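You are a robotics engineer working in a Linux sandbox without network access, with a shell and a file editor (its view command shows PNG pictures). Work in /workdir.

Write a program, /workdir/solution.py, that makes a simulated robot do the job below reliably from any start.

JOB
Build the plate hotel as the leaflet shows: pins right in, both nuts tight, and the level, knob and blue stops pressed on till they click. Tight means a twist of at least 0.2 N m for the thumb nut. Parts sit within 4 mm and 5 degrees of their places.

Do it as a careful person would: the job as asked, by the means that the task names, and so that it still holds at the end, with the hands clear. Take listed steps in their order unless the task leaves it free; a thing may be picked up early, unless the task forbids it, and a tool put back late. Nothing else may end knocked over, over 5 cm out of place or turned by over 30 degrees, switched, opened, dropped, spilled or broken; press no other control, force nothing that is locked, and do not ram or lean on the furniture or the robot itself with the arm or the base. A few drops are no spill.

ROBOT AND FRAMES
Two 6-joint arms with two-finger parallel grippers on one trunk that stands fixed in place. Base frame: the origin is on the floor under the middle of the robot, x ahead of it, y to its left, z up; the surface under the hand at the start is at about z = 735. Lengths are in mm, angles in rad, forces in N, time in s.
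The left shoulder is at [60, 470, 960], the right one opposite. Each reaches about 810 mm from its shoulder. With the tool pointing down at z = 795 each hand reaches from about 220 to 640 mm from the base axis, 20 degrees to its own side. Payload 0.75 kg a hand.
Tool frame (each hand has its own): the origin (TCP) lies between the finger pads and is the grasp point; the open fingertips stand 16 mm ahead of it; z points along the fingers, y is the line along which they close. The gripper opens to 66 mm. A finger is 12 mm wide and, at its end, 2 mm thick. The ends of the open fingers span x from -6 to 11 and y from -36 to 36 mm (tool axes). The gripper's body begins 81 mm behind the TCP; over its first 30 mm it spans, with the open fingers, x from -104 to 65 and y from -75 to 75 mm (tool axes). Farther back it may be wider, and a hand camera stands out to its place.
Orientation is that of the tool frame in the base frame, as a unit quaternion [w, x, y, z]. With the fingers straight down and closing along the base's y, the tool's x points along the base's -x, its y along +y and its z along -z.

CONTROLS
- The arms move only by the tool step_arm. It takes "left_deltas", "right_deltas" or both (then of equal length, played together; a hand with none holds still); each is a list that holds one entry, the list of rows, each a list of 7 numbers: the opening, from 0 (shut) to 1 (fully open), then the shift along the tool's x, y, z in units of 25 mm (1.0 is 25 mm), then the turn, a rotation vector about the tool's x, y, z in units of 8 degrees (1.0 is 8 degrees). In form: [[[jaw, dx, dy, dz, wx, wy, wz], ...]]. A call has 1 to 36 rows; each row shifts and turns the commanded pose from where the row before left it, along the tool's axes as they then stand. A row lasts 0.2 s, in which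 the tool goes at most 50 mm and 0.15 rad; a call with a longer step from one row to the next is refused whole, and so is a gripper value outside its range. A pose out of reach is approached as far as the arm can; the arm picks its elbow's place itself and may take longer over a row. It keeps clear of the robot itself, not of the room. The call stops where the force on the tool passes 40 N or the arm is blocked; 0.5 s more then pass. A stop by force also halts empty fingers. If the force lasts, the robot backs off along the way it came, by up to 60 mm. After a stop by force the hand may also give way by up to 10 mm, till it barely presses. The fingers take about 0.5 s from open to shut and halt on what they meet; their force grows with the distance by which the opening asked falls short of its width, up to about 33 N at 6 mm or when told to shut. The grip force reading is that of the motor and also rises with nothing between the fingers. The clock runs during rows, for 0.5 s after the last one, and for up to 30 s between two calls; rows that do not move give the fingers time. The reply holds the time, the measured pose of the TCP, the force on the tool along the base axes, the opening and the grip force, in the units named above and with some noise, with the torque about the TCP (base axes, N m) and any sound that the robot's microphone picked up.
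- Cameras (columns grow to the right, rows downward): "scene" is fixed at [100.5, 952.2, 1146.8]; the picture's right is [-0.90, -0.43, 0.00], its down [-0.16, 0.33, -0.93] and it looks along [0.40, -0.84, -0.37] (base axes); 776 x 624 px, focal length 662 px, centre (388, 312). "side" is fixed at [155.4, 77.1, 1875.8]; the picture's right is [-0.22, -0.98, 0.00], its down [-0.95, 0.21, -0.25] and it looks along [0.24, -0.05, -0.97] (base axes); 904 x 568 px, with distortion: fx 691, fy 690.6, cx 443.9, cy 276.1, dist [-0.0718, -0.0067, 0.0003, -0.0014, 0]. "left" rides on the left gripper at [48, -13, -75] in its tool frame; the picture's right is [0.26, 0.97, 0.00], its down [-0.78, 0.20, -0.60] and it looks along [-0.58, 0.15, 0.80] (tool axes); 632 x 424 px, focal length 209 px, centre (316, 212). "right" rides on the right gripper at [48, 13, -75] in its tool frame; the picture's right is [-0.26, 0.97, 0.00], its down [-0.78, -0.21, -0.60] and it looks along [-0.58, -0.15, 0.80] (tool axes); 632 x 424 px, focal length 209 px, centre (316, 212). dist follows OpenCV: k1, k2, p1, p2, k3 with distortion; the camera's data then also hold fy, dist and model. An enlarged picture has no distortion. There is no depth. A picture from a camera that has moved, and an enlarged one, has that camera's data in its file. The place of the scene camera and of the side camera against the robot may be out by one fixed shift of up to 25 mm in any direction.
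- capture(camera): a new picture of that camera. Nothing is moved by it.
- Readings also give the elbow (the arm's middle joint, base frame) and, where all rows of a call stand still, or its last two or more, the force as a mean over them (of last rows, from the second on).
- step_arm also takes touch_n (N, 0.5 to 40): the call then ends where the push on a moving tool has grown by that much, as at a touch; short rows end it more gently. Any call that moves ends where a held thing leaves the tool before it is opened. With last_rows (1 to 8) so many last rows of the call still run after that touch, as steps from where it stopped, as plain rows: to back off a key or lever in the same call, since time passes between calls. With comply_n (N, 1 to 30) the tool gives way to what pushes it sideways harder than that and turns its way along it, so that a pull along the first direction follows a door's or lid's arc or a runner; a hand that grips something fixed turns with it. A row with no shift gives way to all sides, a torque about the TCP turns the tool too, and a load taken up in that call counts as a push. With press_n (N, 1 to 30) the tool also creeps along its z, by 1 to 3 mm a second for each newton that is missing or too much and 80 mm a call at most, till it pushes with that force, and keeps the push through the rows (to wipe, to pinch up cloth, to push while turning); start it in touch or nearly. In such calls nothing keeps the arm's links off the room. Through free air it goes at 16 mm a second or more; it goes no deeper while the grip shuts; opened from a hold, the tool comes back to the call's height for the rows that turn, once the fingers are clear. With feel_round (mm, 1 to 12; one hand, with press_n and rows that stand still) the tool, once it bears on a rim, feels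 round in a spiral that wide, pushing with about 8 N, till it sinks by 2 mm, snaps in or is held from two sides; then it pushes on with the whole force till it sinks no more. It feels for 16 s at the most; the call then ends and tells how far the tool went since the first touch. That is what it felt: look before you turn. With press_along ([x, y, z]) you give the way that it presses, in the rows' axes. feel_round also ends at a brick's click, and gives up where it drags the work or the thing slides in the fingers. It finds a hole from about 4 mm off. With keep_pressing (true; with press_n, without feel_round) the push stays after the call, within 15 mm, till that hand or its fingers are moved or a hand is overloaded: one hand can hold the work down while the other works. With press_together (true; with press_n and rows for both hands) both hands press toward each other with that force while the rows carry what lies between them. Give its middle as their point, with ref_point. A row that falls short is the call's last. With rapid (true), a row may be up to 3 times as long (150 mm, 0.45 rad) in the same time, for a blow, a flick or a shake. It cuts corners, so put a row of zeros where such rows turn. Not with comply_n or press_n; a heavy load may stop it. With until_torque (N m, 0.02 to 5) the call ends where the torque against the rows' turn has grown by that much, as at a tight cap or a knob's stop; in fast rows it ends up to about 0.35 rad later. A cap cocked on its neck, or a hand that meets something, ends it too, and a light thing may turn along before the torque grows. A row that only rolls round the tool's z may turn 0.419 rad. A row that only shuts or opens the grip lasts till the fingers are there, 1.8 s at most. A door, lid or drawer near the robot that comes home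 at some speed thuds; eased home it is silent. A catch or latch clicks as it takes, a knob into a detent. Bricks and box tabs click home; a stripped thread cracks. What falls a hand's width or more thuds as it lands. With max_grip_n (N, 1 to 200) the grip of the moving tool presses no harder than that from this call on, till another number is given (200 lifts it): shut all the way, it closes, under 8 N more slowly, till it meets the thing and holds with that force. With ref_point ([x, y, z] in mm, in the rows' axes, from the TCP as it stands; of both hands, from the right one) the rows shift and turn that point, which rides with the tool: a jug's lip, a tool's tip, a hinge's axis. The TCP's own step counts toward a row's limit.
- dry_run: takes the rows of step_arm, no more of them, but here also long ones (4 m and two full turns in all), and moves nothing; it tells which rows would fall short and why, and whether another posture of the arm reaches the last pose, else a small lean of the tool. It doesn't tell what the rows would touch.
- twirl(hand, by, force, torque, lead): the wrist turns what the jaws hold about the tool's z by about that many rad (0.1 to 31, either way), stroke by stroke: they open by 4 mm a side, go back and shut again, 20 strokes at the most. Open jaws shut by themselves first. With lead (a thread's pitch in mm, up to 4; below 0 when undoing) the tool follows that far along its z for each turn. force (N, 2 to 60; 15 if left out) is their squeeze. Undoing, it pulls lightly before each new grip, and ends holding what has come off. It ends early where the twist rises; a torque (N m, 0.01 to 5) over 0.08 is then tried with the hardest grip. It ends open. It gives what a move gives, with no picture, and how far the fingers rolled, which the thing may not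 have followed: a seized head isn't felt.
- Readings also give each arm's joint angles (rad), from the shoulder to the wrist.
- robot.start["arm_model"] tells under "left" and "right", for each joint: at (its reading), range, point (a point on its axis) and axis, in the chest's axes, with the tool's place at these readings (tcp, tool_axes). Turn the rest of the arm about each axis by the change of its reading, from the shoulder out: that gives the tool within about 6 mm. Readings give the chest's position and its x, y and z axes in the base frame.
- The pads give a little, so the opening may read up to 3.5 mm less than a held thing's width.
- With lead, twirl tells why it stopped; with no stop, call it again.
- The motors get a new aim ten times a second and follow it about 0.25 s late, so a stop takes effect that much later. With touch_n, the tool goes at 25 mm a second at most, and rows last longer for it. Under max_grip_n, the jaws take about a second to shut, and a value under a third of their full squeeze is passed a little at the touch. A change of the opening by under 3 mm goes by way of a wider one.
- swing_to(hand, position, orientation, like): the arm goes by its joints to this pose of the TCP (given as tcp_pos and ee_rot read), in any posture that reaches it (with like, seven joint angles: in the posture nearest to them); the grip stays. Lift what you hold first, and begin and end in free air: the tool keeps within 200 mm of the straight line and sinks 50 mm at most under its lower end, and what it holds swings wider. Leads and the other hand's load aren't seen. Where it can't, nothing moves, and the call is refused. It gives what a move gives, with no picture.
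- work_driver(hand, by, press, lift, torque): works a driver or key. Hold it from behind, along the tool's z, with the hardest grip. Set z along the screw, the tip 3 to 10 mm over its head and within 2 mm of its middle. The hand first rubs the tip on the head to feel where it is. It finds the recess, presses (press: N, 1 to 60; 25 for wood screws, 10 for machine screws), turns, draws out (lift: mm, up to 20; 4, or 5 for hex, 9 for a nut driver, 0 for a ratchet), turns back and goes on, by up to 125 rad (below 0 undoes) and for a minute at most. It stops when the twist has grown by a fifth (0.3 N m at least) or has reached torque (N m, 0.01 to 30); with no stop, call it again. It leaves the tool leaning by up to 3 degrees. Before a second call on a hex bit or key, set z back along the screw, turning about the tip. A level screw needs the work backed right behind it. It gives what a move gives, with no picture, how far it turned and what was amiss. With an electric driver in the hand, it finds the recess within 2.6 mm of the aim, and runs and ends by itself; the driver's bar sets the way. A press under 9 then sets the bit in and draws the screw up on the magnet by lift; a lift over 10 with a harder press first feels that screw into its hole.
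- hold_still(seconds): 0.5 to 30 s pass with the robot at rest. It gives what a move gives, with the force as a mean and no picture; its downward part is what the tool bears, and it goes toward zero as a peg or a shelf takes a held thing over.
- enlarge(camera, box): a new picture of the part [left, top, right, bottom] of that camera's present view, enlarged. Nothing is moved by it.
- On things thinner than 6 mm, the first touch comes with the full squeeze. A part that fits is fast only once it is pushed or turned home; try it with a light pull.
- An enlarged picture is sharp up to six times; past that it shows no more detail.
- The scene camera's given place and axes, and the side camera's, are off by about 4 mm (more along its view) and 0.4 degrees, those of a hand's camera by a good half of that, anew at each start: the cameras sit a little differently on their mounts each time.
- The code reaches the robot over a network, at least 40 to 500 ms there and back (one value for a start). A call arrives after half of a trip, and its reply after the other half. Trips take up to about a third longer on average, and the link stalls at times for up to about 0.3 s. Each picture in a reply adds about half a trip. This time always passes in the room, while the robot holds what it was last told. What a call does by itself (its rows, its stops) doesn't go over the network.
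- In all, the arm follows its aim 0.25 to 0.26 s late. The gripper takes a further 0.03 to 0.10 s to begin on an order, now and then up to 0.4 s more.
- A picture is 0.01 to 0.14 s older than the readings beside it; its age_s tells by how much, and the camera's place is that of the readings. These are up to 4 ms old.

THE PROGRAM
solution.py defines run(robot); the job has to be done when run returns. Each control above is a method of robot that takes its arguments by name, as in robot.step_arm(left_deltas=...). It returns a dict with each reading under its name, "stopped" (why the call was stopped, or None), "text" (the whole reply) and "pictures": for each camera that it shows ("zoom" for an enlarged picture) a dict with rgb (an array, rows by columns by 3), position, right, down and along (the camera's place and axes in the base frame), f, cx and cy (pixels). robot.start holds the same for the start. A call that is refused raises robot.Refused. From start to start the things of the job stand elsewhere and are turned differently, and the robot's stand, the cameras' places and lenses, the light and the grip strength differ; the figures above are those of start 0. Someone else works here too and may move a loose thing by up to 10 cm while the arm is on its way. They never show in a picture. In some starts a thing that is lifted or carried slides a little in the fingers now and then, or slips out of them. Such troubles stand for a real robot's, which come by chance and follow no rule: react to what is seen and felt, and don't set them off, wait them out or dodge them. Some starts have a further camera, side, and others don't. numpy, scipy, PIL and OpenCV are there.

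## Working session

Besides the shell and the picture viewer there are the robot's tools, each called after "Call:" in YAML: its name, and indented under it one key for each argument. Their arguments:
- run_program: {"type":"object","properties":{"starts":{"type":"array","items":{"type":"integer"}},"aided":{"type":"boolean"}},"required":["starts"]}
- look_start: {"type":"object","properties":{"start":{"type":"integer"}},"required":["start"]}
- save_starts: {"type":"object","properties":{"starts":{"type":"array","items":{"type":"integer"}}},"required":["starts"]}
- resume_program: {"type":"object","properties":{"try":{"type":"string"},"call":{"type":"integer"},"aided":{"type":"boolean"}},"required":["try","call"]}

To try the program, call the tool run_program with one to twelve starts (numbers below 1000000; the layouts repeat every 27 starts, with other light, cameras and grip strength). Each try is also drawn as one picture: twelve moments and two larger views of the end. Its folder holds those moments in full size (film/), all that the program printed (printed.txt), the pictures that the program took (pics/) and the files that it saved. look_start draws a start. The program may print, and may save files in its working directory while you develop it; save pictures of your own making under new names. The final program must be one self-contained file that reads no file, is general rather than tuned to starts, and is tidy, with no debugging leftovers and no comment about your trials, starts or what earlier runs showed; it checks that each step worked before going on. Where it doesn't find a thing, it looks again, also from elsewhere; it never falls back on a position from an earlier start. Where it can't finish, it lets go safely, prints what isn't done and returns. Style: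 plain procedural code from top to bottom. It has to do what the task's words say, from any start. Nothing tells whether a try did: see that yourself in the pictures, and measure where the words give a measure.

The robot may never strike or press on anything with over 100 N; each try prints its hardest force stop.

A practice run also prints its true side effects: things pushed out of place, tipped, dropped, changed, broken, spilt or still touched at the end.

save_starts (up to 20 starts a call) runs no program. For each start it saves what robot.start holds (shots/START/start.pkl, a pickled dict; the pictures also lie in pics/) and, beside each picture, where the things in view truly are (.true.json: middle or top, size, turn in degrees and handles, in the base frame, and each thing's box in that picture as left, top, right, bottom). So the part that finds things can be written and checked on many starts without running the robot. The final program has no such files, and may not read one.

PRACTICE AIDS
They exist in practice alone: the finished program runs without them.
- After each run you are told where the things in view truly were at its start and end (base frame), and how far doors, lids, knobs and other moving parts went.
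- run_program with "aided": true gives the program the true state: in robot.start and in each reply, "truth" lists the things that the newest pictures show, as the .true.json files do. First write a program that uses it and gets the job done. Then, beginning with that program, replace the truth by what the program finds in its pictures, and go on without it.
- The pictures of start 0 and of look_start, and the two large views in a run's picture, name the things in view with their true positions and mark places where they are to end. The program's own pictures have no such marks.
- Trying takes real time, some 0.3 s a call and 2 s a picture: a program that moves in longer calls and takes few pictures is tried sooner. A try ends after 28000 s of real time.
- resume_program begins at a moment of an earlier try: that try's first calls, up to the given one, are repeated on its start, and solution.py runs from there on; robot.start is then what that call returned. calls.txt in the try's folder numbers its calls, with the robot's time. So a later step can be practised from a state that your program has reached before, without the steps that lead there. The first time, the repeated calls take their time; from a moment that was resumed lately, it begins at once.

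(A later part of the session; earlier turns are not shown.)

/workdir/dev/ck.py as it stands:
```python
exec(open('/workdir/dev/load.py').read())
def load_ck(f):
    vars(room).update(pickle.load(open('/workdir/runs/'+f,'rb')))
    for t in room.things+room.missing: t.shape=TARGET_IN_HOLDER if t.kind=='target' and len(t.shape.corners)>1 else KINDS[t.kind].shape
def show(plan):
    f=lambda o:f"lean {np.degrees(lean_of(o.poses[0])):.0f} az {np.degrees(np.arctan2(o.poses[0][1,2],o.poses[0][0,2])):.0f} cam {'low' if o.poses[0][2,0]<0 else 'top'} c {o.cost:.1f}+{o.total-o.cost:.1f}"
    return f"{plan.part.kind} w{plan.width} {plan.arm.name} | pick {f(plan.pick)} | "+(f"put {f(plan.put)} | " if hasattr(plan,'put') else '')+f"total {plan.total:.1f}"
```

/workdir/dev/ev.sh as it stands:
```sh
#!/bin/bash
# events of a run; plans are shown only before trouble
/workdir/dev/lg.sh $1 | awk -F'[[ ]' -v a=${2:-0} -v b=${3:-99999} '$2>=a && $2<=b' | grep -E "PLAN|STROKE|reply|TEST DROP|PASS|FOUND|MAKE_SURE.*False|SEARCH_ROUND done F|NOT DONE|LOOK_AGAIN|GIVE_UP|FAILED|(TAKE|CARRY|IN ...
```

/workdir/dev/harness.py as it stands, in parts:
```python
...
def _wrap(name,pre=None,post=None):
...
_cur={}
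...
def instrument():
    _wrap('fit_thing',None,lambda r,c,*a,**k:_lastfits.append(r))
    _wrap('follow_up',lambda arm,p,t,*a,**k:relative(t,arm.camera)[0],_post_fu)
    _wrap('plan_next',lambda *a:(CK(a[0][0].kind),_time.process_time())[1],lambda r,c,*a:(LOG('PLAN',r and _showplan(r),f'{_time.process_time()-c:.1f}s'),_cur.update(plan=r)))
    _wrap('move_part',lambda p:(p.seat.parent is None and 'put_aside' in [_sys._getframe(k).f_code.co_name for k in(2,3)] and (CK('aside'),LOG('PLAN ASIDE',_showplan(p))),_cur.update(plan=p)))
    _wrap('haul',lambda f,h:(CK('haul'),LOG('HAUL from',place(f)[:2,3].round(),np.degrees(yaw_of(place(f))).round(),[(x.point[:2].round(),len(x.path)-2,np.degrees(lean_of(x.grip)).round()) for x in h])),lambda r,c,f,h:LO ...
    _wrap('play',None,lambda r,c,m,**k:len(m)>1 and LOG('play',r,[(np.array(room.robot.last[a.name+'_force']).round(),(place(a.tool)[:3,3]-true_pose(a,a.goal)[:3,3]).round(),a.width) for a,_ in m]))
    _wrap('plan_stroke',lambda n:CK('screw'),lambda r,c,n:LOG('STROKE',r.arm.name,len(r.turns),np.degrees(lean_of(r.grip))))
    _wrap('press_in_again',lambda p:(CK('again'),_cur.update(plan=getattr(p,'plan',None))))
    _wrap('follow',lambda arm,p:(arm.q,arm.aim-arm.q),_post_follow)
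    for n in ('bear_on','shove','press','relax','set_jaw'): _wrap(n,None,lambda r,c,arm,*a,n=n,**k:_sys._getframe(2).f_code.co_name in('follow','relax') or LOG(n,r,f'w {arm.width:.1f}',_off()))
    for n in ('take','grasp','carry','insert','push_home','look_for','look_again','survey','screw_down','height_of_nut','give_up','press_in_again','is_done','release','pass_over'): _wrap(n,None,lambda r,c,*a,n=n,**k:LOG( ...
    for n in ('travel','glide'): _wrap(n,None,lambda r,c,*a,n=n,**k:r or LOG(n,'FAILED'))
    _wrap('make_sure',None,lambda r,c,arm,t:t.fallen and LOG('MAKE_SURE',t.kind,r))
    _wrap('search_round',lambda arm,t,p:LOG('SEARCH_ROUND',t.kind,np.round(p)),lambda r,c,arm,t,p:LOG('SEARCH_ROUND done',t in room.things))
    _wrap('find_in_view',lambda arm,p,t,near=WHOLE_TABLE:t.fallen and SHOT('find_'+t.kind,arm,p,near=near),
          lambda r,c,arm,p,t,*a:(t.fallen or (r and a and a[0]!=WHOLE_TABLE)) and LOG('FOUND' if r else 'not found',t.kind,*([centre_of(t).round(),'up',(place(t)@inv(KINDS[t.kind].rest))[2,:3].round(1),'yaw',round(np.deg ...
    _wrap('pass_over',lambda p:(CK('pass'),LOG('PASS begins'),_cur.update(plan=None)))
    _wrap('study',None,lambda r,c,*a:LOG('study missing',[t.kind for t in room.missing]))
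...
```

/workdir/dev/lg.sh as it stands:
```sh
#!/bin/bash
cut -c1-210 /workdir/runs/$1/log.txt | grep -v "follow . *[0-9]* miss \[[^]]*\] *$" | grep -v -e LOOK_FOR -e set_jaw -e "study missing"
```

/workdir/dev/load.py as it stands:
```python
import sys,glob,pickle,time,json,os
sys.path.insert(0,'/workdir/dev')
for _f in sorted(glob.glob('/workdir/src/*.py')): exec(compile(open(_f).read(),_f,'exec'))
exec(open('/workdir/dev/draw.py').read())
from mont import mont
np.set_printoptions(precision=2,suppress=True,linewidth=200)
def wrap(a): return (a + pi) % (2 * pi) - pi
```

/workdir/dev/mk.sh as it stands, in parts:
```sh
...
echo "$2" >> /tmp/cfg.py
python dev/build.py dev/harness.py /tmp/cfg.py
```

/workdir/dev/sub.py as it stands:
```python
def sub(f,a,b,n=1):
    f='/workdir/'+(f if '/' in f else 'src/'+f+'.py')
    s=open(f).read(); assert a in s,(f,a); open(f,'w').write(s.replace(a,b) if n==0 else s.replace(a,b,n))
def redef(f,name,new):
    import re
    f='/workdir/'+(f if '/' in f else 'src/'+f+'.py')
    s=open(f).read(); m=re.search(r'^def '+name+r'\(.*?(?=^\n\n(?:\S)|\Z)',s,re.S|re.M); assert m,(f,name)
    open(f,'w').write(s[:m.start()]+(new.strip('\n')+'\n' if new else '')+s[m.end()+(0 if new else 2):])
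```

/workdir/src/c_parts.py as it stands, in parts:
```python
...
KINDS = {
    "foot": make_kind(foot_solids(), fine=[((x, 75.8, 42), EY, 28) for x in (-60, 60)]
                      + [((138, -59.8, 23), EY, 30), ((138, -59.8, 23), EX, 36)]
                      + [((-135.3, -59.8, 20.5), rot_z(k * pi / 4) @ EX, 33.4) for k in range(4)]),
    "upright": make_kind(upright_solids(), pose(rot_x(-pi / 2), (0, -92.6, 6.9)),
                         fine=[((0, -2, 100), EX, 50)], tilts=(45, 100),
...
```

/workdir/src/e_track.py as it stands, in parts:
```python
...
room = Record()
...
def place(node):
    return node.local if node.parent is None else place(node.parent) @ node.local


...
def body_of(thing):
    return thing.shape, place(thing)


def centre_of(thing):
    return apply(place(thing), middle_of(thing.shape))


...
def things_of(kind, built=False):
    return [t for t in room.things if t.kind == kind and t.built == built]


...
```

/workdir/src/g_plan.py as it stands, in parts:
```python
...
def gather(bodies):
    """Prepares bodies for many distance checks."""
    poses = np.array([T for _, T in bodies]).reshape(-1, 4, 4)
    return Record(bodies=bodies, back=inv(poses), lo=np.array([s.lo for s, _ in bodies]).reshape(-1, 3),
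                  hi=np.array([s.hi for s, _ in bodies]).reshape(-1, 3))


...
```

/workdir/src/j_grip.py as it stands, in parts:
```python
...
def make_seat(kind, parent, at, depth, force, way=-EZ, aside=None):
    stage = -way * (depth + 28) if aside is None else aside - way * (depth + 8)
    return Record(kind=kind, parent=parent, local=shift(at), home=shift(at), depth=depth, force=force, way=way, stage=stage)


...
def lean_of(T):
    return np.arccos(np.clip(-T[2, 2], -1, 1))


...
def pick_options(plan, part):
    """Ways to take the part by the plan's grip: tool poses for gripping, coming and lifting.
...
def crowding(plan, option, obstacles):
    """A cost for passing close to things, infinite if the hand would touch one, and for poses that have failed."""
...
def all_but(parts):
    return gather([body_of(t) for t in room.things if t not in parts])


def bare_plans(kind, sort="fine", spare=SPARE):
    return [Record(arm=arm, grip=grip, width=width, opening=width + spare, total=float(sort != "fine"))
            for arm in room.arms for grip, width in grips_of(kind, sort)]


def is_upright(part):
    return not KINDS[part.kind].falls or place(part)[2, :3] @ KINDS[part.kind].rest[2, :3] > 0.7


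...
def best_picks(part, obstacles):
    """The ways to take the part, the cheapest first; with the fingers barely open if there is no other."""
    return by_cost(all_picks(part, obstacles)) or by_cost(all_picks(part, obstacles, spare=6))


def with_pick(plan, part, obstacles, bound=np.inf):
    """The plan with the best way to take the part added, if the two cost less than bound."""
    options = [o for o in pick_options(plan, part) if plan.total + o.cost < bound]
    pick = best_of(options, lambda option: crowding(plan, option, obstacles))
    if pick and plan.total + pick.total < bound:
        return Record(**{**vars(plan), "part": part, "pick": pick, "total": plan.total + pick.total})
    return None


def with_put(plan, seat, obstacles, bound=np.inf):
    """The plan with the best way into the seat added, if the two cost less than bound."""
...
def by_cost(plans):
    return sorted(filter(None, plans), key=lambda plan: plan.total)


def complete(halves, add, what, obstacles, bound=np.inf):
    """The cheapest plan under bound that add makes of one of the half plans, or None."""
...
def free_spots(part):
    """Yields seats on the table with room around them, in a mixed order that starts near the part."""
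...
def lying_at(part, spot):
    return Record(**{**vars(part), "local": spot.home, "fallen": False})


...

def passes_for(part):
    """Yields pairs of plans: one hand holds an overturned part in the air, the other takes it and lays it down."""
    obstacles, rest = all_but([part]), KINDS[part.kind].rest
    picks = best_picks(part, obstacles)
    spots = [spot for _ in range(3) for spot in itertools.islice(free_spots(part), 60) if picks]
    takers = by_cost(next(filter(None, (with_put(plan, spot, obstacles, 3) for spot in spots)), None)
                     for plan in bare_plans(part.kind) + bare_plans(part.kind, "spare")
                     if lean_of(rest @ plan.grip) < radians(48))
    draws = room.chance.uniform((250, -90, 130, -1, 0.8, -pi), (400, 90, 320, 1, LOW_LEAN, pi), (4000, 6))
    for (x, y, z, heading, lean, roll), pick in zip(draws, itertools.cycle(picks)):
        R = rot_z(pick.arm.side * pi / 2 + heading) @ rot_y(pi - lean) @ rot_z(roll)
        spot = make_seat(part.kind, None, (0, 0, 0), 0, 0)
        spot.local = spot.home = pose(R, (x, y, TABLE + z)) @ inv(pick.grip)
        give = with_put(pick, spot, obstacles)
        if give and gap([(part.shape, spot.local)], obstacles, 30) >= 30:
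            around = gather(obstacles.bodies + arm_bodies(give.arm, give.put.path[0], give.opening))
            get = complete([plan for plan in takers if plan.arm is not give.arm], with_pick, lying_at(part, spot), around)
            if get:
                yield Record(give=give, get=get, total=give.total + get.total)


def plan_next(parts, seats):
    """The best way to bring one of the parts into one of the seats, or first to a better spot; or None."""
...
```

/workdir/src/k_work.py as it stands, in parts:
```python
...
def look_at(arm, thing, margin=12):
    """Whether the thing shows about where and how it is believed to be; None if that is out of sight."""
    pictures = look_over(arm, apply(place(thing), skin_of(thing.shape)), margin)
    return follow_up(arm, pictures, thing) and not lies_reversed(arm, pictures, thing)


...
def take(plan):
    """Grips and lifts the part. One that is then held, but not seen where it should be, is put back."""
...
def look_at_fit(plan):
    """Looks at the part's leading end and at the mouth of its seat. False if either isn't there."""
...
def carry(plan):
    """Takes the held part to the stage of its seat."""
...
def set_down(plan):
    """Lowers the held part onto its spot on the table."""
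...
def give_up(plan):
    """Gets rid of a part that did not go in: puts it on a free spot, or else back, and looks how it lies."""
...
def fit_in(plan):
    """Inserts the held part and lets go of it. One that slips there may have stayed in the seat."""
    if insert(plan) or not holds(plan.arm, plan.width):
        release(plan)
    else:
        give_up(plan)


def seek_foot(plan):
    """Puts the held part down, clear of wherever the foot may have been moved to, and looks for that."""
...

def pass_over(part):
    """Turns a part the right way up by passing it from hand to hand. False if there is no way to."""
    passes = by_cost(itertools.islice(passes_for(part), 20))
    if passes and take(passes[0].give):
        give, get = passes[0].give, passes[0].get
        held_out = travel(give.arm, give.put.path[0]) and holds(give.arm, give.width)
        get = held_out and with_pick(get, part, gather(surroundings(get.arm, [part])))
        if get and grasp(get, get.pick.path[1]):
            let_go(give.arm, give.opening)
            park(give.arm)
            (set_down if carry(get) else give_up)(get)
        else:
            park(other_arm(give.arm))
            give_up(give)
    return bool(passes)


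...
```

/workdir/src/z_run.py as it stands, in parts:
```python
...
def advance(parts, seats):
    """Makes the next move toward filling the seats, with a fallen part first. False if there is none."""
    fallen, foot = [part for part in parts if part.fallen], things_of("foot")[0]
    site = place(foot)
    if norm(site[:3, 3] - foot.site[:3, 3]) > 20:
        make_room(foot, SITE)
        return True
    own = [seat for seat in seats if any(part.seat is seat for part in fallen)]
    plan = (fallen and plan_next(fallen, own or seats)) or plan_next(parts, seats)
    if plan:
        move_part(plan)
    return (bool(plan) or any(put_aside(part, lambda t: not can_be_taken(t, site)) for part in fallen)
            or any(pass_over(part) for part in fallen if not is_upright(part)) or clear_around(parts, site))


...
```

Call:
run_program:
  starts: [2,4,5,7,12,13,14,16]
  aided: true

```text
start 2: the program ran to its end; ended at 460 s after 247 calls; force stops 0; side effects: ph stop2 on the floor; picture: runs/049_start2/film.png
truly, at the start (base frame, mm): hotel foot middle [405.0, -80.0, 762.0], turned -90.0 degrees; slotted upright middle [456.0, 214.0, 747.0], turned 8.0 degrees; locking pin middle [224.0, 45.0, 743.0], turned -104.0 degrees; plate nest middle [293.0, 202.0, 755.0], turned -72.0 degrees; plate nest middle [296.0, 378.0, 755.0], turned 104.0 degrees; slotted upright middle [428.0, -373.0, 747.0], turned 180.0 degrees; locking pin middle [248.0, -231.0, 743.0], turned -90.0 degrees; plate nest middle [282.0, -325.0, 755.0], turned -82.0 degrees; plate nest middle [286.0, -483.0, 755.0], turned -61.0 degrees; tie bar middle [222.0, -91.0, 746.0], turned -110.0 degrees; target post middle [489.0, -574.0, 764.0], turned -27.0 degrees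; camera target middle [517.0, -513.0, 771.0], turned 12.0 degrees; thumb nut middle [600.0, -59.0, 744.0], turned -81.0 degrees; plate stop middle [600.0, 217.0, 744.0], turned -34.0 degrees; plate stop middle [532.0, 196.0, 744.0], turned -17.0 degrees; thumb nut middle [545.0, -297.0, 744.0], turned 114.0 degrees
truly, at the end (base frame, mm): hotel foot middle [405.0, -80.0, 762.0], turned -90.0 degrees; slotted upright middle [475.0, -20.0, 853.0], turned -90.0 degrees; locking pin middle [224.0, 45.0, 743.0], turned -104.0 degrees; plate nest middle [293.0, 202.0, 755.0], turned -72.0 degrees; plate nest middle [296.0, 378.0, 755.0], turned 104.0 degrees; slotted upright middle [475.0, -140.0, 853.0], turned -90.0 degrees; locking pin middle [248.0, -231.0, 743.0], turned -90.0 degrees; plate nest middle [282.0, -325.0, 755.0], turned -82.0 degrees; plate nest middle [286.0, -483.0, 755.0], turned -61.0 degrees; tie bar middle [222.0, -91.0, 746.0], turned -110.0 degrees; target post middle [489.0, -574.0, 764.0], turned -27.0 degrees; camera target middle [517.0, -513.0, 771.0], turned 12.0 degrees; thumb nut middle [637.0, -120.0, 744.0], turned -91.0 degrees; plate stop middle [623.0, 244.0, 744.0], turned 157.0 degrees; plate stop middle [-28.0, 1743.0, 9.0], turned 150.0 degrees; thumb nut middle [545.0, -297.0, 744.0], turned 114.0 degrees
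calls 247 t 460 built 2

start 4: the program ran to its end; ended at 391 s after 175 calls; force stops 0; side effects: none; picture: runs/049_start4/film.png
truly, at the start (base frame, mm): hotel foot middle [455.0, -30.0, 762.0], turned -90.0 degrees; slotted upright middle [481.0, 298.0, 747.0], turned -10.0 degrees; locking pin middle [305.0, 153.0, 743.0], turned -110.0 degrees; plate nest middle [324.0, 245.0, 755.0], turned -97.0 degrees; plate nest middle [325.0, 445.0, 755.0], turned -62.0 degrees; slotted upright middle [485.0, -339.0, 747.0], turned 180.0 degrees; locking pin middle [292.0, -170.0, 743.0], turned -80.0 degrees; plate nest middle [338.0, -276.0, 755.0], turned -99.0 degrees; plate nest middle [343.0, -453.0, 755.0], turned 77.0 degrees; tie bar middle [270.0, -44.0, 746.0], turned -71.0 degrees; target post middle [649.0, -155.0, 764.0], turned 139.0 degrees; camera target middle [669.0, -485.0, 771.0], turned -30.0 degrees; thumb nut middle [605.0, 167.0, 744.0], turned -45.0 degrees; plate stop middle [550.0, 256.0, 744.0], turned -95.0 degrees; plate stop middle [560.0, 206.0, 744.0], turned 173.0 degrees; thumb nut middle [680.0, -249.0, 744.0], turned 10.0 degrees
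truly, at the end (base frame, mm): hotel foot middle [455.0, -30.0, 762.0], turned -90.0 degrees; slotted upright middle [525.0, 30.0, 853.0], turned -90.0 degrees; locking pin middle [305.0, 153.0, 743.0], turned -110.0 degrees; plate nest middle [324.0, 245.0, 755.0], turned -97.0 degrees; plate nest middle [325.0, 445.0, 755.0], turned -62.0 degrees; slotted upright middle [525.0, -90.0, 853.0], turned -90.0 degrees; locking pin middle [292.0, -170.0, 743.0], turned -80.0 degrees; plate nest middle [338.0, -276.0, 755.0], turned -99.0 degrees; plate nest middle [343.0, -453.0, 755.0], turned 77.0 degrees; tie bar middle [270.0, -44.0, 746.0], turned -71.0 degrees; target post middle [649.0, -155.0, 764.0], turned 139.0 degrees; camera target middle [669.0, -485.0, 771.0], turned -30.0 degrees; thumb nut middle [605.0, 167.0, 744.0], turned -45.0 degrees; plate stop middle [550.0, 256.0, 744.0], turned -95.0 degrees; plate stop middle [560.0, 206.0, 744.0], turned 173.0 degrees; thumb nut middle [681.0, -248.0, 744.0], turned 9.0 degrees
calls 175 t 391 built 2

start 5: the program ran to its end; ended at 326 s after 154 calls; force stops 0; side effects: none; picture: runs/049_start5/film.png
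truly, at the start (base frame, mm): hotel foot middle [455.0, -30.0, 762.0], turned -90.0 degrees; slotted upright middle [496.0, 264.0, 747.0], turned 4.0 degrees; locking pin middle [296.0, 148.0, 743.0], turned -91.0 degrees; plate nest middle [322.0, 246.0, 755.0], turned 75.0 degrees; plate nest middle [320.0, 443.0, 755.0], turned 5.0 degrees; slotted upright middle [492.0, -323.0, 747.0], turned -180.0 degrees; locking pin middle [303.0, -189.0, 743.0], turned -81.0 degrees; plate nest middle [334.0, -305.0, 755.0], turned -114.0 degrees; plate nest middle [332.0, -505.0, 755.0], turned -77.0 degrees; tie bar middle [268.0, -45.0, 746.0], turned -97.0 degrees; target post middle [485.0, -537.0, 764.0], turned -66.0 degrees; camera target middle [572.0, -422.0, 771.0], turned -4.0 degrees; thumb nut middle [617.0, 118.0, 744.0], turned -43.0 degrees; plate stop middle [570.0, 168.0, 744.0], turned -2.0 degrees; plate stop middle [586.0, 302.0, 744.0], turned -94.0 degrees; thumb nut middle [550.0, -269.0, 744.0], turned -145.0 degrees
truly, at the end (base frame, mm): hotel foot middle [455.0, -30.0, 762.0], turned -90.0 degrees; slotted upright middle [525.0, 30.0, 853.0], turned -90.0 degrees; locking pin middle [296.0, 148.0, 743.0], turned -91.0 degrees; plate nest middle [322.0, 246.0, 755.0], turned 75.0 degrees; plate nest middle [320.0, 443.0, 755.0], turned 5.0 degrees; slotted upright middle [526.0, -90.0, 853.0], turned -90.0 degrees; locking pin middle [303.0, -189.0, 743.0], turned -81.0 degrees; plate nest middle [334.0, -305.0, 755.0], turned -114.0 degrees; plate nest middle [332.0, -505.0, 755.0], turned -77.0 degrees; tie bar middle [268.0, -45.0, 746.0], turned -97.0 degrees; target post middle [485.0, -537.0, 764.0], turned -66.0 degrees; camera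 target middle [572.0, -422.0, 771.0], turned -4.0 degrees; thumb nut middle [617.0, 118.0, 744.0], turned -43.0 degrees; plate stop middle [570.0, 168.0, 744.0], turned -2.0 degrees; plate stop middle [586.0, 302.0, 744.0], turned -94.0 degrees; thumb nut middle [550.0, -269.0, 744.0], turned -145.0 degrees
calls 154 t 326 built 2

start 7: the program ran to its end; ended at 333 s after 143 calls; force stops 0; side effects: ph knob on the floor; picture: runs/049_start7/film.png
truly, at the start (base frame, mm): hotel foot middle [455.0, -30.0, 762.0], turned -90.0 degrees; slotted upright middle [485.0, 279.0, 747.0], turned 0.0 degrees; locking pin middle [304.0, 123.0, 743.0], turned -96.0 degrees; plate nest middle [331.0, 223.0, 755.0], turned -92.0 degrees; plate nest middle [346.0, 397.0, 755.0], turned 125.0 degrees; slotted upright middle [483.0, -332.0, 747.0], turned -178.0 degrees; locking pin middle [269.0, -152.0, 743.0], turned -80.0 degrees; plate nest middle [337.0, -279.0, 755.0], turned -83.0 degrees; plate nest middle [333.0, -422.0, 755.0], turned -88.0 degrees; tie bar middle [264.0, -23.0, 746.0], turned -87.0 degrees; target post middle [323.0, -544.0, 764.0], turned 31.0 degrees; camera target middle [479.0, -499.0, 771.0], turned 32.0 degrees; thumb nut middle [572.0, 182.0, 744.0], turned 62.0 degrees; plate stop middle [614.0, 134.0, 744.0], turned -172.0 degrees; plate stop middle [569.0, 227.0, 744.0], turned 112.0 degrees; thumb nut middle [607.0, -150.0, 744.0], turned -173.0 degrees
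truly, at the end (base frame, mm): hotel foot middle [455.0, -30.0, 762.0], turned -90.0 degrees; slotted upright middle [525.0, 30.0, 853.0], turned -90.0 degrees; locking pin middle [304.0, 123.0, 743.0], turned -96.0 degrees; plate nest middle [331.0, 223.0, 755.0], turned -92.0 degrees; plate nest middle [346.0, 397.0, 755.0], turned 125.0 degrees; slotted upright middle [651.0, -113.0, 753.0], turned -90.0 degrees; locking pin middle [269.0, -152.0, 743.0], turned -80.0 degrees; plate nest middle [337.0, -279.0, 755.0], turned -83.0 degrees; plate nest middle [333.0, -422.0, 755.0], turned -88.0 degrees; tie bar middle [264.0, -23.0, 746.0], turned -87.0 degrees; target post middle [323.0, -544.0, 764.0], turned 31.0 degrees; camera target middle [479.0, -499.0, 771.0], turned 32.0 degrees; thumb nut middle [572.0, 182.0, 744.0], turned 62.0 degrees; plate stop middle [614.0, 134.0, 744.0], turned -172.0 degrees; plate stop middle [569.0, 227.0, 744.0], turned 112.0 degrees; thumb nut middle [612.0, -182.0, 744.0], turned -162.0 degrees
Not done: uprights and the steps after it.
calls 143 t 333 built 1

start 12: the program ran to its end; ended at 466 s after 193 calls; force stops 0; side effects: none; picture: runs/049_start12/film.png
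truly, at the start (base frame, mm): hotel foot middle [455.0, -30.0, 762.0], turned -90.0 degrees; slotted upright middle [479.0, 314.0, 747.0], turned -5.0 degrees; locking pin middle [305.0, 98.0, 743.0], turned -104.0 degrees; plate nest middle [338.0, 230.0, 755.0], turned -88.0 degrees; plate nest middle [326.0, 394.0, 755.0], turned -41.0 degrees; slotted upright middle [481.0, -322.0, 747.0], turned 178.0 degrees; locking pin middle [275.0, -133.0, 743.0], turned -90.0 degrees; plate nest middle [351.0, -269.0, 755.0], turned -87.0 degrees; plate nest middle [292.0, -430.0, 755.0], turned 177.0 degrees; tie bar middle [263.0, -19.0, 746.0], turned -85.0 degrees; target post middle [402.0, -420.0, 764.0], turned 155.0 degrees; camera target middle [647.0, -467.0, 771.0], turned 5.0 degrees; thumb nut middle [615.0, 110.0, 744.0], turned 113.0 degrees; plate stop middle [567.0, 212.0, 744.0], turned -19.0 degrees; plate stop middle [617.0, 322.0, 744.0], turned -51.0 degrees; thumb nut middle [669.0, -188.0, 744.0], turned 73.0 degrees
truly, at the end (base frame, mm): hotel foot middle [455.0, -30.0, 762.0], turned -90.0 degrees; slotted upright middle [650.0, -95.0, 747.0], turned -28.0 degrees; locking pin middle [305.0, 98.0, 743.0], turned -104.0 degrees; plate nest middle [338.0, 230.0, 755.0], turned -88.0 degrees; plate nest middle [326.0, 394.0, 755.0], turned -41.0 degrees; slotted upright middle [530.0, -286.0, 748.0], turned 40.0 degrees; locking pin middle [275.0, -133.0, 743.0], turned -90.0 degrees; plate nest middle [350.0, -269.0, 755.0], turned -86.0 degrees; plate nest middle [292.0, -430.0, 755.0], turned 177.0 degrees; tie bar middle [263.0, -19.0, 746.0], turned -85.0 degrees; target post middle [402.0, -420.0, 764.0], turned 155.0 degrees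; camera target middle [647.0, -467.0, 771.0], turned 5.0 degrees; thumb nut middle [615.0, 110.0, 744.0], turned 113.0 degrees; plate stop middle [602.0, 128.0, 744.0], turned -81.0 degrees; plate stop middle [617.0, 322.0, 744.0], turned -51.0 degrees; thumb nut middle [712.0, -269.0, 747.0], turned 74.0 degrees
Not done: uprights and the steps after it.
calls 193 t 466 built 0

start 13: the program ran to its end; ended at 550 s after 254 calls; force stops 0; side effects: none; picture: runs/049_start13/film.png
truly, at the start (base frame, mm): hotel foot middle [455.0, -30.0, 762.0], turned -90.0 degrees; slotted upright middle [501.0, 277.0, 747.0], turned 10.0 degrees; locking pin middle [296.0, 100.0, 743.0], turned -89.0 degrees; plate nest middle [312.0, 215.0, 755.0], turned 79.0 degrees; plate nest middle [339.0, 386.0, 755.0], turned -47.0 degrees; slotted upright middle [483.0, -388.0, 747.0], turned 180.0 degrees; locking pin middle [296.0, -177.0, 743.0], turned -82.0 degrees; plate nest middle [332.0, -298.0, 755.0], turned -114.0 degrees; plate nest middle [323.0, -457.0, 755.0], turned -100.0 degrees; tie bar middle [296.0, -55.0, 746.0], turned -75.0 degrees; target post middle [573.0, -535.0, 764.0], turned 76.0 degrees; camera target middle [502.0, -530.0, 771.0], turned -11.0 degrees; thumb nut middle [604.0, 128.0, 744.0], turned -158.0 degrees; plate stop middle [633.0, 217.0, 744.0], turned 95.0 degrees; plate stop middle [675.0, 237.0, 744.0], turned 164.0 degrees; thumb nut middle [610.0, -100.0, 744.0], turned -125.0 degrees
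truly, at the end (base frame, mm): hotel foot middle [455.0, -30.0, 762.0], turned -90.0 degrees; slotted upright middle [525.0, -90.0, 853.0], turned -90.0 degrees; locking pin middle [296.0, 100.0, 743.0], turned -89.0 degrees; plate nest middle [312.0, 215.0, 755.0], turned 79.0 degrees; plate nest middle [339.0, 386.0, 755.0], turned -47.0 degrees; slotted upright middle [525.0, 30.0, 853.0], turned -90.0 degrees; locking pin middle [296.0, -177.0, 743.0], turned -82.0 degrees; plate nest middle [332.0, -298.0, 755.0], turned -114.0 degrees; plate nest middle [323.0, -457.0, 755.0], turned -100.0 degrees; tie bar middle [296.0, -55.0, 746.0], turned -75.0 degrees; target post middle [573.0, -535.0, 764.0], turned 76.0 degrees; camera target middle [502.0, -530.0, 771.0], turned -11.0 degrees; thumb nut middle [604.0, 128.0, 744.0], turned -158.0 degrees; plate stop middle [633.0, 217.0, 744.0], turned 95.0 degrees; plate stop middle [675.0, 237.0, 744.0], turned 164.0 degrees; thumb nut middle [605.0, -131.0, 744.0], turned -126.0 degrees
calls 254 t 550 built 2

start 14: the program ran to its end; ended at 591 s after 239 calls; force stops 0; side effects: none; picture: runs/049_start14/film.png
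truly, at the start (base frame, mm): hotel foot middle [455.0, -80.0, 762.0], turned -90.0 degrees; slotted upright middle [473.0, 219.0, 747.0], turned 0.0 degrees; locking pin middle [261.0, 58.0, 743.0], turned -122.0 degrees; plate nest middle [325.0, 150.0, 755.0], turned -91.0 degrees; plate nest middle [446.0, 433.0, 755.0], turned -96.0 degrees; slotted upright middle [539.0, -388.0, 747.0], turned -178.0 degrees; locking pin middle [298.0, -213.0, 743.0], turned -88.0 degrees; plate nest middle [349.0, -336.0, 755.0], turned -82.0 degrees; plate nest middle [368.0, -545.0, 755.0], turned -139.0 degrees; tie bar middle [276.0, -99.0, 746.0], turned 112.0 degrees; target post middle [511.0, -563.0, 764.0], turned 118.0 degrees; camera target middle [693.0, -514.0, 771.0], turned 37.0 degrees; thumb nut middle [530.0, 167.0, 744.0], turned 107.0 degrees; plate stop middle [617.0, 128.0, 744.0], turned 28.0 degrees; plate stop middle [579.0, 183.0, 744.0], turned -168.0 degrees; thumb nut middle [602.0, -123.0, 744.0], turned -129.0 degrees
truly, at the end (base frame, mm): hotel foot middle [455.0, -80.0, 762.0], turned -90.0 degrees; slotted upright middle [596.0, -464.0, 773.0], turned -118.0 degrees; locking pin middle [261.0, 58.0, 743.0], turned -122.0 degrees; plate nest middle [325.0, 150.0, 755.0], turned -91.0 degrees; plate nest middle [446.0, 433.0, 755.0], turned -96.0 degrees; slotted upright middle [606.0, -465.0, 751.0], turned 6.0 degrees; locking pin middle [298.0, -213.0, 743.0], turned -88.0 degrees; plate nest middle [349.0, -336.0, 755.0], turned -82.0 degrees; plate nest middle [368.0, -545.0, 755.0], turned -139.0 degrees; tie bar middle [276.0, -99.0, 746.0], turned 112.0 degrees; target post middle [442.0, -487.0, 764.0], turned -135.0 degrees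; camera target middle [696.0, -515.0, 771.0], turned 35.0 degrees; thumb nut middle [529.0, 177.0, 744.0], turned 99.0 degrees; plate stop middle [617.0, 128.0, 744.0], turned 28.0 degrees; plate stop middle [579.0, 183.0, 744.0], turned -168.0 degrees; thumb nut middle [593.0, -192.0, 744.0], turned -147.0 degrees
Not done: uprights and the steps after it.
calls 239 t 591 built 0

start 16: the program ran to its end; ended at 522 s after 240 calls; force stops 0; side effects: none; picture: runs/049_start16/film.png
truly, at the start (base frame, mm): hotel foot middle [405.0, -80.0, 762.0], turned -90.0 degrees; slotted upright middle [469.0, 222.0, 747.0], turned 6.0 degrees; locking pin middle [209.0, 67.0, 743.0], turned -90.0 degrees; plate nest middle [294.0, 154.0, 755.0], turned -91.0 degrees; plate nest middle [297.0, 335.0, 755.0], turned -93.0 degrees; slotted upright middle [477.0, -380.0, 747.0], turned -169.0 degrees; locking pin middle [232.0, -225.0, 743.0], turned -110.0 degrees; plate nest middle [278.0, -330.0, 755.0], turned -106.0 degrees; plate nest middle [293.0, -519.0, 755.0], turned -4.0 degrees; tie bar middle [243.0, -77.0, 746.0], turned -97.0 degrees; target post middle [383.0, -538.0, 764.0], turned -77.0 degrees; camera target middle [509.0, -538.0, 771.0], turned 18.0 degrees; thumb nut middle [545.0, 100.0, 744.0], turned 23.0 degrees; plate stop middle [546.0, 196.0, 744.0], turned 159.0 degrees; plate stop middle [554.0, 290.0, 744.0], turned 46.0 degrees; thumb nut middle [569.0, -240.0, 744.0], turned -127.0 degrees
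truly, at the end (base frame, mm): hotel foot middle [405.0, -80.0, 762.0], turned -90.0 degrees; slotted upright middle [475.0, -20.0, 853.0], turned -90.0 degrees; locking pin middle [209.0, 67.0, 743.0], turned -90.0 degrees; plate nest middle [294.0, 154.0, 755.0], turned -91.0 degrees; plate nest middle [297.0, 335.0, 755.0], turned -93.0 degrees; slotted upright middle [476.0, -140.0, 853.0], turned -90.0 degrees; locking pin middle [232.0, -225.0, 743.0], turned -110.0 degrees; plate nest middle [278.0, -330.0, 755.0], turned -106.0 degrees; plate nest middle [293.0, -519.0, 755.0], turned -4.0 degrees; tie bar middle [243.0, -77.0, 746.0], turned -97.0 degrees; target post middle [383.0, -538.0, 764.0], turned -77.0 degrees; camera target middle [509.0, -538.0, 771.0], turned 18.0 degrees; thumb nut middle [545.0, 100.0, 744.0], turned 23.0 degrees; plate stop middle [546.0, 196.0, 744.0], turned 159.0 degrees; plate stop middle [554.0, 290.0, 744.0], turned 46.0 degrees; thumb nut middle [569.0, -240.0, 744.0], turned -127.0 degrees
calls 240 t 522 built 2
```

```bash
cd /workdir; for s in 7 12 14; do echo "== $s"; bash dev/ev.sh 049_start$s | cut -c1-190 | tail -42; done
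```

```text
== 7
32 PLAN upright@[485 -332] right -> [533 -89 749] t 0.5
     43 TEST DROP upright row 19 in ['carry']
     44 reply ['heard: thud']
     44 travel FAILED
     44 CARRY False
     49 FOUND upright [475 -31 774] up [1 -0 0] yaw 58
     52 FOUND upright [475 -31 773] up [1 0 -0] yaw -172
     52 TEST DROP truth [(array([485., 279., 747]), 90), (array([472., -33., 774]), 90)]
     52 GIVE_UP None
  ok 52:upri
75 PLAN upright@[630 -275] right -> [533 -89 749] t 0.7
     84 TEST DROP upright row 25 in ['carry']
     85 travel FAILED
     85 CARRY False
     90 FOUND upright [658 -113 751] up [0 -0.1 1 ] yaw -90
     93 FOUND upright [655 -114 754] up [-0 -0.1 1 ] yaw -90
     93 TEST DROP truth [(array([485., 279., 747]), 90), (array([651., -113., 753]), 95)]
     93 GIVE_UP None
  ok 93:None
93 PLAN upright@[489 281] left -> [534 30 749] t 0.5
     103 TEST DROP upright row 12 in ['carry']
     104 reply ['heard: thud']
     104 travel FAILED
     104 CARRY False
     105 reply ['heard: thud']
     109 FOUND upright [548 340 746] up [0.1 0 1 ] yaw -31
     112 FOUND upright [547 340 748] up [-0 -0 1] yaw -31
     112 TEST DROP truth [(array([543., 339., 747]), 90), (array([651., -113., 753]), 95)]
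     112 GIVE_UP None
  ok 112:upri 142:None 142:None 142:None
142 PLAN None
     143 CHECKPOINT 143 end
  ok
== 12
     71 FOUND upright [530 -288 749] up [-0 -0 -1] yaw 40
     71 TEST DROP truth [(array([588., 213., 747]), 90), (array([530., -286., 748]), 92)]
     71 GIVE_UP None
  ok 71:None
71 PLAN None
     71 PASS begins
     80 FOUND upright [590 213 746] up [-0 0 -1] yaw 123
     83 FOUND upright [590 212 746] up [-0 0 -1] yaw 123
     83 LOOK_AGAIN None
     83 TAKE False
     83 PASS_OVER True
  ok 83:None
83 PLAN None
     83 PASS begins
     83 PASS_OVER False
     83 PASS begins
     117 PASS_OVER True
  ok 117:None
117 PLAN None
     117 PASS begins
     117 PASS_OVER False
117 PLAN ASIDE nut@[671 -191] right -> [700 -278 735] t 0.7
     148 FOUND nut [714 -272 744] up [0 -0 1] yaw 0
     148 LOOK_AGAIN None
  ok 148:None
148 PLAN None
     148 PASS begins
     148 PASS_OVER False
  ok 148:ASID 171:None
171 PLAN None
     171 PASS begins
     171 PASS_OVER False
  ok 171:ASID 192:None
192 PLAN None
     192 PASS begins
     192 PASS_OVER False
  ok 192:None
192 PLAN None
     192 PASS begins
     192 PASS_OVER False
     193 CHECKPOINT 193 end
  ok
== 14
     86 TEST DROP upright row 19 in ['carry']
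     87 travel FAILED
     87 CARRY False
     92 FOUND upright [474 28 760] up [0 -0 -1] yaw -12
     95 FOUND upright [474 28 760] up [-0 -0 -1] yaw -12
     95 TEST DROP truth [(array([473., 30., 761]), 90), (array([539., -388., 747]), 90)]
     95 GIVE_UP None
  ok 95:None
95 PLAN upright@[538 -391] right -> [530 -142 749] t 0.8
     107 TEST DROP upright row 11 in ['carry']
     108 travel FAILED
     108 CARRY False
     113 FOUND upright [599 -468 749] up [0 -0.1 -1 ] yaw 7
     116 FOUND upright [599 -468 750] up [-0 -0.1 -1 ] yaw 7
     116 TEST DROP truth [(array([473., 30., 761]), 90), (array([599., -465., 749]), 94)]
     116 GIVE_UP None
  ok 116:None
116 PLAN None
     116 PASS begins
     149 PASS_OVER True
  ok 149:upri
172 PLAN upright@[464 -441] right -> [531 -142 749] t 0.6
     182 TEST DROP upright row 17 in ['carry']
     183 travel FAILED
     183 CARRY False
     194 TEST DROP truth [(array([596., -464., 773]), 80), (array([606., -465., 751]), 90)]
     194 SEARCH_ROUND done False
     194 GIVE_UP None
  ok 194:None
194 PLAN None
     194 PASS begins
     194 PASS_OVER False
  ok 194:ASID 216:None
216 PLAN None
     216 PASS begins
     216 PASS_OVER False
  ok 216:ASID 238:None
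238 PLAN None
     238 PASS begins
     238 PASS_OVER False
     239 CHECKPOINT 239 end
  ok
```

```bash
cd /workdir; ls runs/049_start7/ck_* runs/049_start12/ck_*; cat > /tmp/t.py <<'EOF'
exec(open('/workdir/dev/ck.py').read())
for ck in ('049_start7/ck_93.pkl','049_start7/ck_142.pkl','049_start12/ck_83.pkl','049_start12/ck_117.pkl','049_start12/ck_192.pkl','049_start14/ck_116.pkl','049_start14/ck_194.pkl'):
    load_ck(ck)
    for part in things_of('upright'):
        if not part.fallen: continue
        obstacles=all_but([part])
        plans = [plan for sort in ("fine", "rough", "spare") for plan in bare_plans(part.kind, sort)]
        opts=[(p,o) for p in plans for o in pick_options(p,part)]
        why={}
        for p,o in opts:
            w=[]
            for t in room.things:
                if t is not part and crowding(p,o,gather([body_of(t)]))==np.inf: w.append(t.kind)
            if len(w)>10: w=['table']
            why[tuple(w)]=why.get(tuple(w),0)+1
        print(ck,centre_of(part).round(),(place(part)@inv(KINDS['upright'].rest))[2,:3].round(2),'options',len(opts),why,len(best_picks(part,obstacles)))
EOF
python /tmp/t.py
```

```text
runs/049_start12/ck_117.pkl
runs/049_start12/ck_148.pkl
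runs/049_start12/ck_171.pkl
runs/049_start12/ck_192.pkl
runs/049_start12/ck_193.pkl
runs/049_start12/ck_32.pkl
runs/049_start12/ck_51.pkl
runs/049_start12/ck_71.pkl
runs/049_start12/ck_83.pkl
runs/049_start7/ck_112.pkl
runs/049_start7/ck_142.pkl
runs/049_start7/ck_143.pkl
runs/049_start7/ck_32.pkl
runs/049_start7/ck_52.pkl
runs/049_start7/ck_75.pkl
runs/049_start7/ck_93.pkl
049_start7/ck_93.pkl [ 655. -114.  754.] [-0.   -0.08  1.  ] options 19 {('foot',): 3, ('table',): 9, ('foot', 'nut'): 5, ('nut',): 2} 0
049_start7/ck_142.pkl [ 655. -113.  754.] [-0.   -0.08  1.  ] options 19 {('foot',): 3, ('table',): 9, ('foot', 'nut'): 5, ('nut',): 2} 0
049_start12/ck_83.pkl [ 530. -288.  749.] [-0.01 -0.03 -1.  ] options 57 {('table',): 7, ('foot',): 5, (): 45} 45
049_start12/ck_83.pkl [590. 212. 746.] [-0.    0.01 -1.  ] options 38 {('table',): 9, ('foot',): 3, (): 26} 26
049_start12/ck_117.pkl [ 530. -288.  749.] [-0.01 -0.03 -1.  ] options 57 {('table',): 7, ('foot',): 5, (): 45} 45
049_start12/ck_117.pkl [651. -97. 746.] [0. 0. 1.] options 21 {('foot', 'stop'): 1, ('foot',): 2, ('table',): 13, (): 3, ('upright',): 1, ('stop',): 1} 3
049_start12/ck_192.pkl [ 530. -288.  749.] [-0.01 -0.03 -1.  ] options 57 {('table',): 7, ('foot',): 5, (): 45} 45
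049_start12/ck_192.pkl [652. -96. 746.] [0. 0. 1.] options 21 {('foot',): 3, ('table',): 13, (): 4, ('upright',): 1} 4
049_start14/ck_116.pkl [474.  29. 760.] [-0. -0. -1.] options 50 {('table',): 8, ('nut',): 3, (): 25, ('foot',): 14} 25
049_start14/ck_116.pkl [ 599. -468.  750.] [-0.   -0.07 -1.  ] options 55 {('table',): 4, (): 46, ('target',): 5} 46
049_start14/ck_194.pkl [ 599. -468.  749.] [-0.   -0.07 -1.  ] options 55 {('table',): 4, (): 46, ('target',): 5} 46
```

```bash
cd /workdir; cat > /tmp/t.py <<'EOF'
exec(open('/workdir/dev/ck.py').read())
for ck in ('049_start12/ck_117.pkl','049_start12/ck_192.pkl'):
    load_ck(ck)
    foot=things_of('foot')[0]
    seats=[make_seat("upright", foot, (x, 75.8, 14), 40, 8) for x in (-60, 60)]
    part=[p for p in things_of('upright') if centre_of(p)[0]>600][0]
    obstacles=all_but([part])
    picks=best_picks(part,obstacles);print([show(p) for p in picks])
    puts = by_cost(with_put(plan, seat, obstacles) for plan in bare_plans('upright') for seat in seats)
    spots=list(free_spots(part));print(len(spots),len(puts),[s.local[:2,3].round().tolist() for s in spots][:50])
    sec=[s for s in spots if complete(puts, with_pick, lying_at(part, s), obstacles)]
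    fi=[s for s in spots if complete(picks, with_put, s, obstacles)]
    print(len(sec),len(fi),len([s for s in sec if any(s is t for t in fi)]))
    for t in room.things: print(t.kind,centre_of(t)[:2].round(),end='; ')
    print(room.bench)
EOF
python /tmp/t.py
```

```text
['upright w50 right | pick lean 30 az 61 cam low c 1.3+0.2 | total 2.5', 'upright w50 right | pick lean 30 az 61 cam top c 1.1+1.1 | total 3.3', 'upright w50 right | pick lean 38 az 61 cam low c 1.2+1.5 | total 3.6']
68 15 [[581.0, -16.0], [648.0, 4.0], [781.0, -204.0], [621.0, -20.0], [720.0, 5.0], [735.0, -6.0], [758.0, 83.0], [737.0, 6.0], [772.0, -125.0], [733.0, -46.0], [797.0, -63.0], [706.0, -255.0], [722.0, 43.0], [714.0, 51.0], [730.0, 100.0], [603.0, 50.0], [753.0, 36.0], [733.0, -178.0], [783.0, -77.0], [635.0, -111.0], [734.0, 39.0], [712.0, 9.0], [655.0, -105.0], [744.0, 119.0], [787.0, -27.0], [789.0, -114.0], [592.0, -140.0], [575.0, -138.0], [769.0, 36.0], [656.0, -290.0], [746.0, 82.0], [659.0, -40.0], [770.0, -490.0], [760.0, -34.0], [633.0, -422.0], [714.0, 37.0], [629.0, -69.0], [542.0, -498.0], [734.0, 55.0], [752.0, -476.0], [757.0, 134.0], [449.0, 349.0], [727.0, 252.0], [577.0, -494.0], [702.0, -135.0], [743.0, 69.0], [745.0, -488.0], [775.0, 211.0], [462.0, -320.0], [575.0, 276.0]]
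11 0 0
stand [-66.   1.]; foot [456. -31.]; leaflet [752. 226.]; knob [568. 362.]; level [561. 444.]; stop [621. 321.]; stop [569. 211.]; post [ 401. -423.]; nut [617. 109.]; nest [329. 395.]; nest [340. 230.]; bar [264. -19.]; pin [306.  98.]; pin [ 275. -134.]; nut [ 671. -191.]; stop [ 606. -245.]; target [ 647. -471.]; stop [ 716. -222.]; nest [ 291. -432.]; nest [ 350. -270.]; upright [ 530. -288.]; upright [651. -97.]; (array([ 240.15, -518.25]), array([843.96, 480.94]))
['upright w50 right | pick lean 30 az 61 cam low c 1.3+0.0 | total 2.3', 'upright w50 right | pick lean 30 az 61 cam top c 1.1+0.4 | total 2.6', 'upright w50 right | pick lean 38 az 61 cam low c 1.2+0.6 | total 2.8', 'upright w50 right | pick lean 45 az 61 cam low c 1.3+1.0 | total 3.3']
117 15 [[776.0, -140.0], [776.0, 82.0], [613.0, -88.0], [718.0, -6.0], [608.0, -156.0], [692.0, -40.0], [761.0, -86.0], [721.0, -169.0], [765.0, -154.0], [739.0, -180.0], [594.0, -215.0], [604.0, -61.0], [612.0, -201.0], [690.0, -187.0], [740.0, 15.0], [606.0, -157.0], [597.0, -139.0], [726.0, 12.0], [773.0, 42.0], [752.0, -105.0], [768.0, -161.0], [728.0, -210.0], [794.0, -47.0], [632.0, -192.0], [759.0, -203.0], [720.0, 3.0], [578.0, -119.0], [759.0, 185.0], [627.0, -214.0], [595.0, -208.0], [670.0, -60.0], [723.0, -364.0], [638.0, -287.0], [730.0, 83.0], [597.0, -104.0], [776.0, -156.0], [691.0, -172.0], [787.0, -104.0], [589.0, -118.0], [763.0, 96.0], [523.0, 274.0], [768.0, -103.0], [758.0, 109.0], [668.0, -70.0], [705.0, -24.0], [643.0, -12.0], [711.0, -39.0], [659.0, -392.0], [765.0, -136.0], [743.0, 239.0]]
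19 0 0
stand [-64.   1.]; foot [455. -32.]; leaflet [752. 226.]; knob [568. 362.]; level [561. 443.]; stop [621. 320.]; stop [569. 210.]; post [ 400. -423.]; nut [617. 108.]; nest [329. 394.]; nest [340. 230.]; bar [263. -20.]; pin [306.  98.]; pin [ 275. -134.]; stop [ 371. -327.]; target [ 646. -471.]; stop [ 753. -313.]; nest [ 290. -432.]; nest [ 350. -270.]; upright [ 530. -288.]; upright [652. -96.]; nut [ 713. -272.]; (array([ 240.15, -518.25]), array([843.96, 480.94]))
```

```bash
cd /workdir; cat > /tmp/e.py <<'EOF'
exec(open('/workdir/dev/sub.py').read())
sub('j_grip','''        return Record(**{**vars(plan), "part": part, "pick": pick, "total": plan.total + pick.total})
''','''        grip = inv(pick.symmetry) @ pick.squared
        return Record(**{**vars(plan), "part": part, "pick": pick, "grip": grip, "total": plan.total + pick.total})
''')
sub('j_grip','''def passes_for(part):
    """Yields pairs of plans: one hand holds an overturned part in the air, the other takes it and lays it down."""
    obstacles, rest = all_but([part]), KINDS[part.kind].rest
    picks = best_picks(part, obstacles)
    spots = [spot for _ in range(3) for spot in itertools.islice(free_spots(part), 60) if picks]
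    takers = by_cost(next(filter(None, (with_put(plan, spot, obstacles, 3) for spot in spots)), None)
                     for plan in bare_plans(part.kind) + bare_plans(part.kind, "spare")
                     if lean_of(rest @ plan.grip) < radians(48))
''','''def passes_for(part, seats):
    """Yields pairs of plans: one hand holds an overturned part out, the other takes it to a seat or the table."""
    obstacles, rest = all_but([part]), KINDS[part.kind].rest
    picks = best_picks(part, obstacles)
    spots = [spot for _ in range(4) for spot in free_spots(part) if picks and spot.local[0, 3] < 560]
    takers = by_cost(next(filter(None, (with_put(plan, seat, obstacles, 3) for seat in seats + spots[:200])), None)
                     for plan in bare_plans(part.kind) if lean_of(rest @ plan.grip) < radians(48))
''')
sub('j_grip','''                yield Record(give=give, get=get, total=give.total + get.total)
''','''                yield Record(give=give, get=get, total=give.total + get.total + 2 * (get.seat.parent is None))
''')
redef('k_work','move_part','''
def deliver(plan):
    """Takes the held part to its seat, or to a spot on the table."""
    if plan.seat.parent is not None:
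        plan.part.seat = plan.seat
    if not carry(plan):
        give_up(plan)
    elif plan.seat.parent is None:
        set_down(plan)
    elif look_at_fit(plan) or look_at_fit(plan):
        fit_in(plan)
    elif look_at(plan.arm, plan.seat.parent) is False:
        seek_foot(plan)
    else:
        give_up(plan)


def move_part(plan):
    if take(plan):
        deliver(plan)
    else:
        room.letdowns.append(plan.pick.poses[0])
''')
sub('k_work','def pass_over(part):','def pass_over(part, seats):')
sub('k_work','passes_for(part), 20','passes_for(part, seats), 20')
sub('k_work','''            (set_down if carry(get) else give_up)(get)
''','''            look_at(get.arm, part, 8)
            deliver(get)
''')
sub('z_run','pass_over(part) for','pass_over(part, seats) for')
sub('dev/harness.py',"_wrap('pass_over',lambda p:","_wrap('deliver',lambda p:_cur.update(plan=p))\n    _wrap('pass_over',lambda p,s:")
EOF
python /tmp/e.py; grep -n "\.seat\b" src/*.py | grep -v "plan.seat" ; cat > /tmp/t.py <<'EOF'
exec(open('/workdir/dev/ck.py').read())
for ck in ('049_start12/ck_83.pkl','049_start12/ck_117.pkl','049_start14/ck_116.pkl','049_start14/ck_194.pkl'):
    load_ck(ck)
    foot=things_of('foot')[0]
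    seats=[make_seat("upright", foot, (x, 75.8, 14), 40, 8) for x in (-60, 60)]
    for part in things_of('upright'):
        t=time.time()
        if is_upright(part):
            p=plan_next([part],seats);print(ck,centre_of(part).round(),p and show(p));continue
        ps=by_cost(itertools.islice(passes_for(part,seats),20))
        print(ck,centre_of(part).round(),len(ps),round(time.time()-t,1),[(round(p.total,1),p.get.seat.parent is not None) for p in ps[:3]])
        if ps: print('    ',show(ps[0].get))
EOF
python /tmp/t.py
```

```text
src/j_grip.py:273:                yield Record(give=give, get=get, total=give.total + get.total + 2 * (get.seat.parent is None))
src/z_run.py:33:    own = [seat for seat in seats if any(part.seat is seat for part in fallen)]
049_start12/ck_83.pkl [ 530. -288.  749.] 20 4.0 [(np.float64(3.1), True), (np.float64(3.3), True), (np.float64(3.3), True)]
     upright w50 left | pick lean 66 az -79 cam top c 1.1+0.0 | put lean 60 az -0 cam top c 0.1+0.0 | total 1.4
049_start12/ck_83.pkl [590. 212. 746.] 20 6.0 [(np.float64(3.3), True), (np.float64(3.5), True), (np.float64(3.5), True)]
     upright w50 right | pick lean 67 az 90 cam top c 1.0+0.0 | put lean 45 az -0 cam top c 0.1+0.0 | total 2.2
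049_start12/ck_117.pkl [ 530. -288.  749.] 20 3.2 [(np.float64(3.4), True), (np.float64(3.6), True), (np.float64(3.6), True)]
     upright w50 left | pick lean 67 az -145 cam top c 1.4+0.0 | put lean 60 az -0 cam top c 0.1+0.0 | total 1.8
049_start12/ck_117.pkl [651. -97. 746.] None
049_start14/ck_116.pkl [474.  29. 760.] 20 3.4 [(np.float64(3.6), True), (np.float64(4.0), True), (np.float64(4.3), False)]
     upright w50 right | pick lean 67 az 77 cam top c 1.1+0.0 | put lean 45 az -0 cam top c 0.1+0.0 | total 2.2
049_start14/ck_116.pkl [ 599. -468.  750.] 20 3.4 [(np.float64(3.9), True), (np.float64(3.9), True), (np.float64(4.0), True)]
     upright w50 left | pick lean 67 az -104 cam top c 1.0+0.0 | put lean 45 az -0 cam top c 0.6+0.0 | total 2.7
049_start14/ck_194.pkl [ 599. -468.  749.] 20 3.2 [(np.float64(2.7), True), (np.float64(2.8), True), (np.float64(2.8), True)]
     upright w50 left | pick lean 56 az -96 cam top c 0.7+0.0 | put lean 53 az -0 cam top c 0.1+0.0 | total 1.3
```

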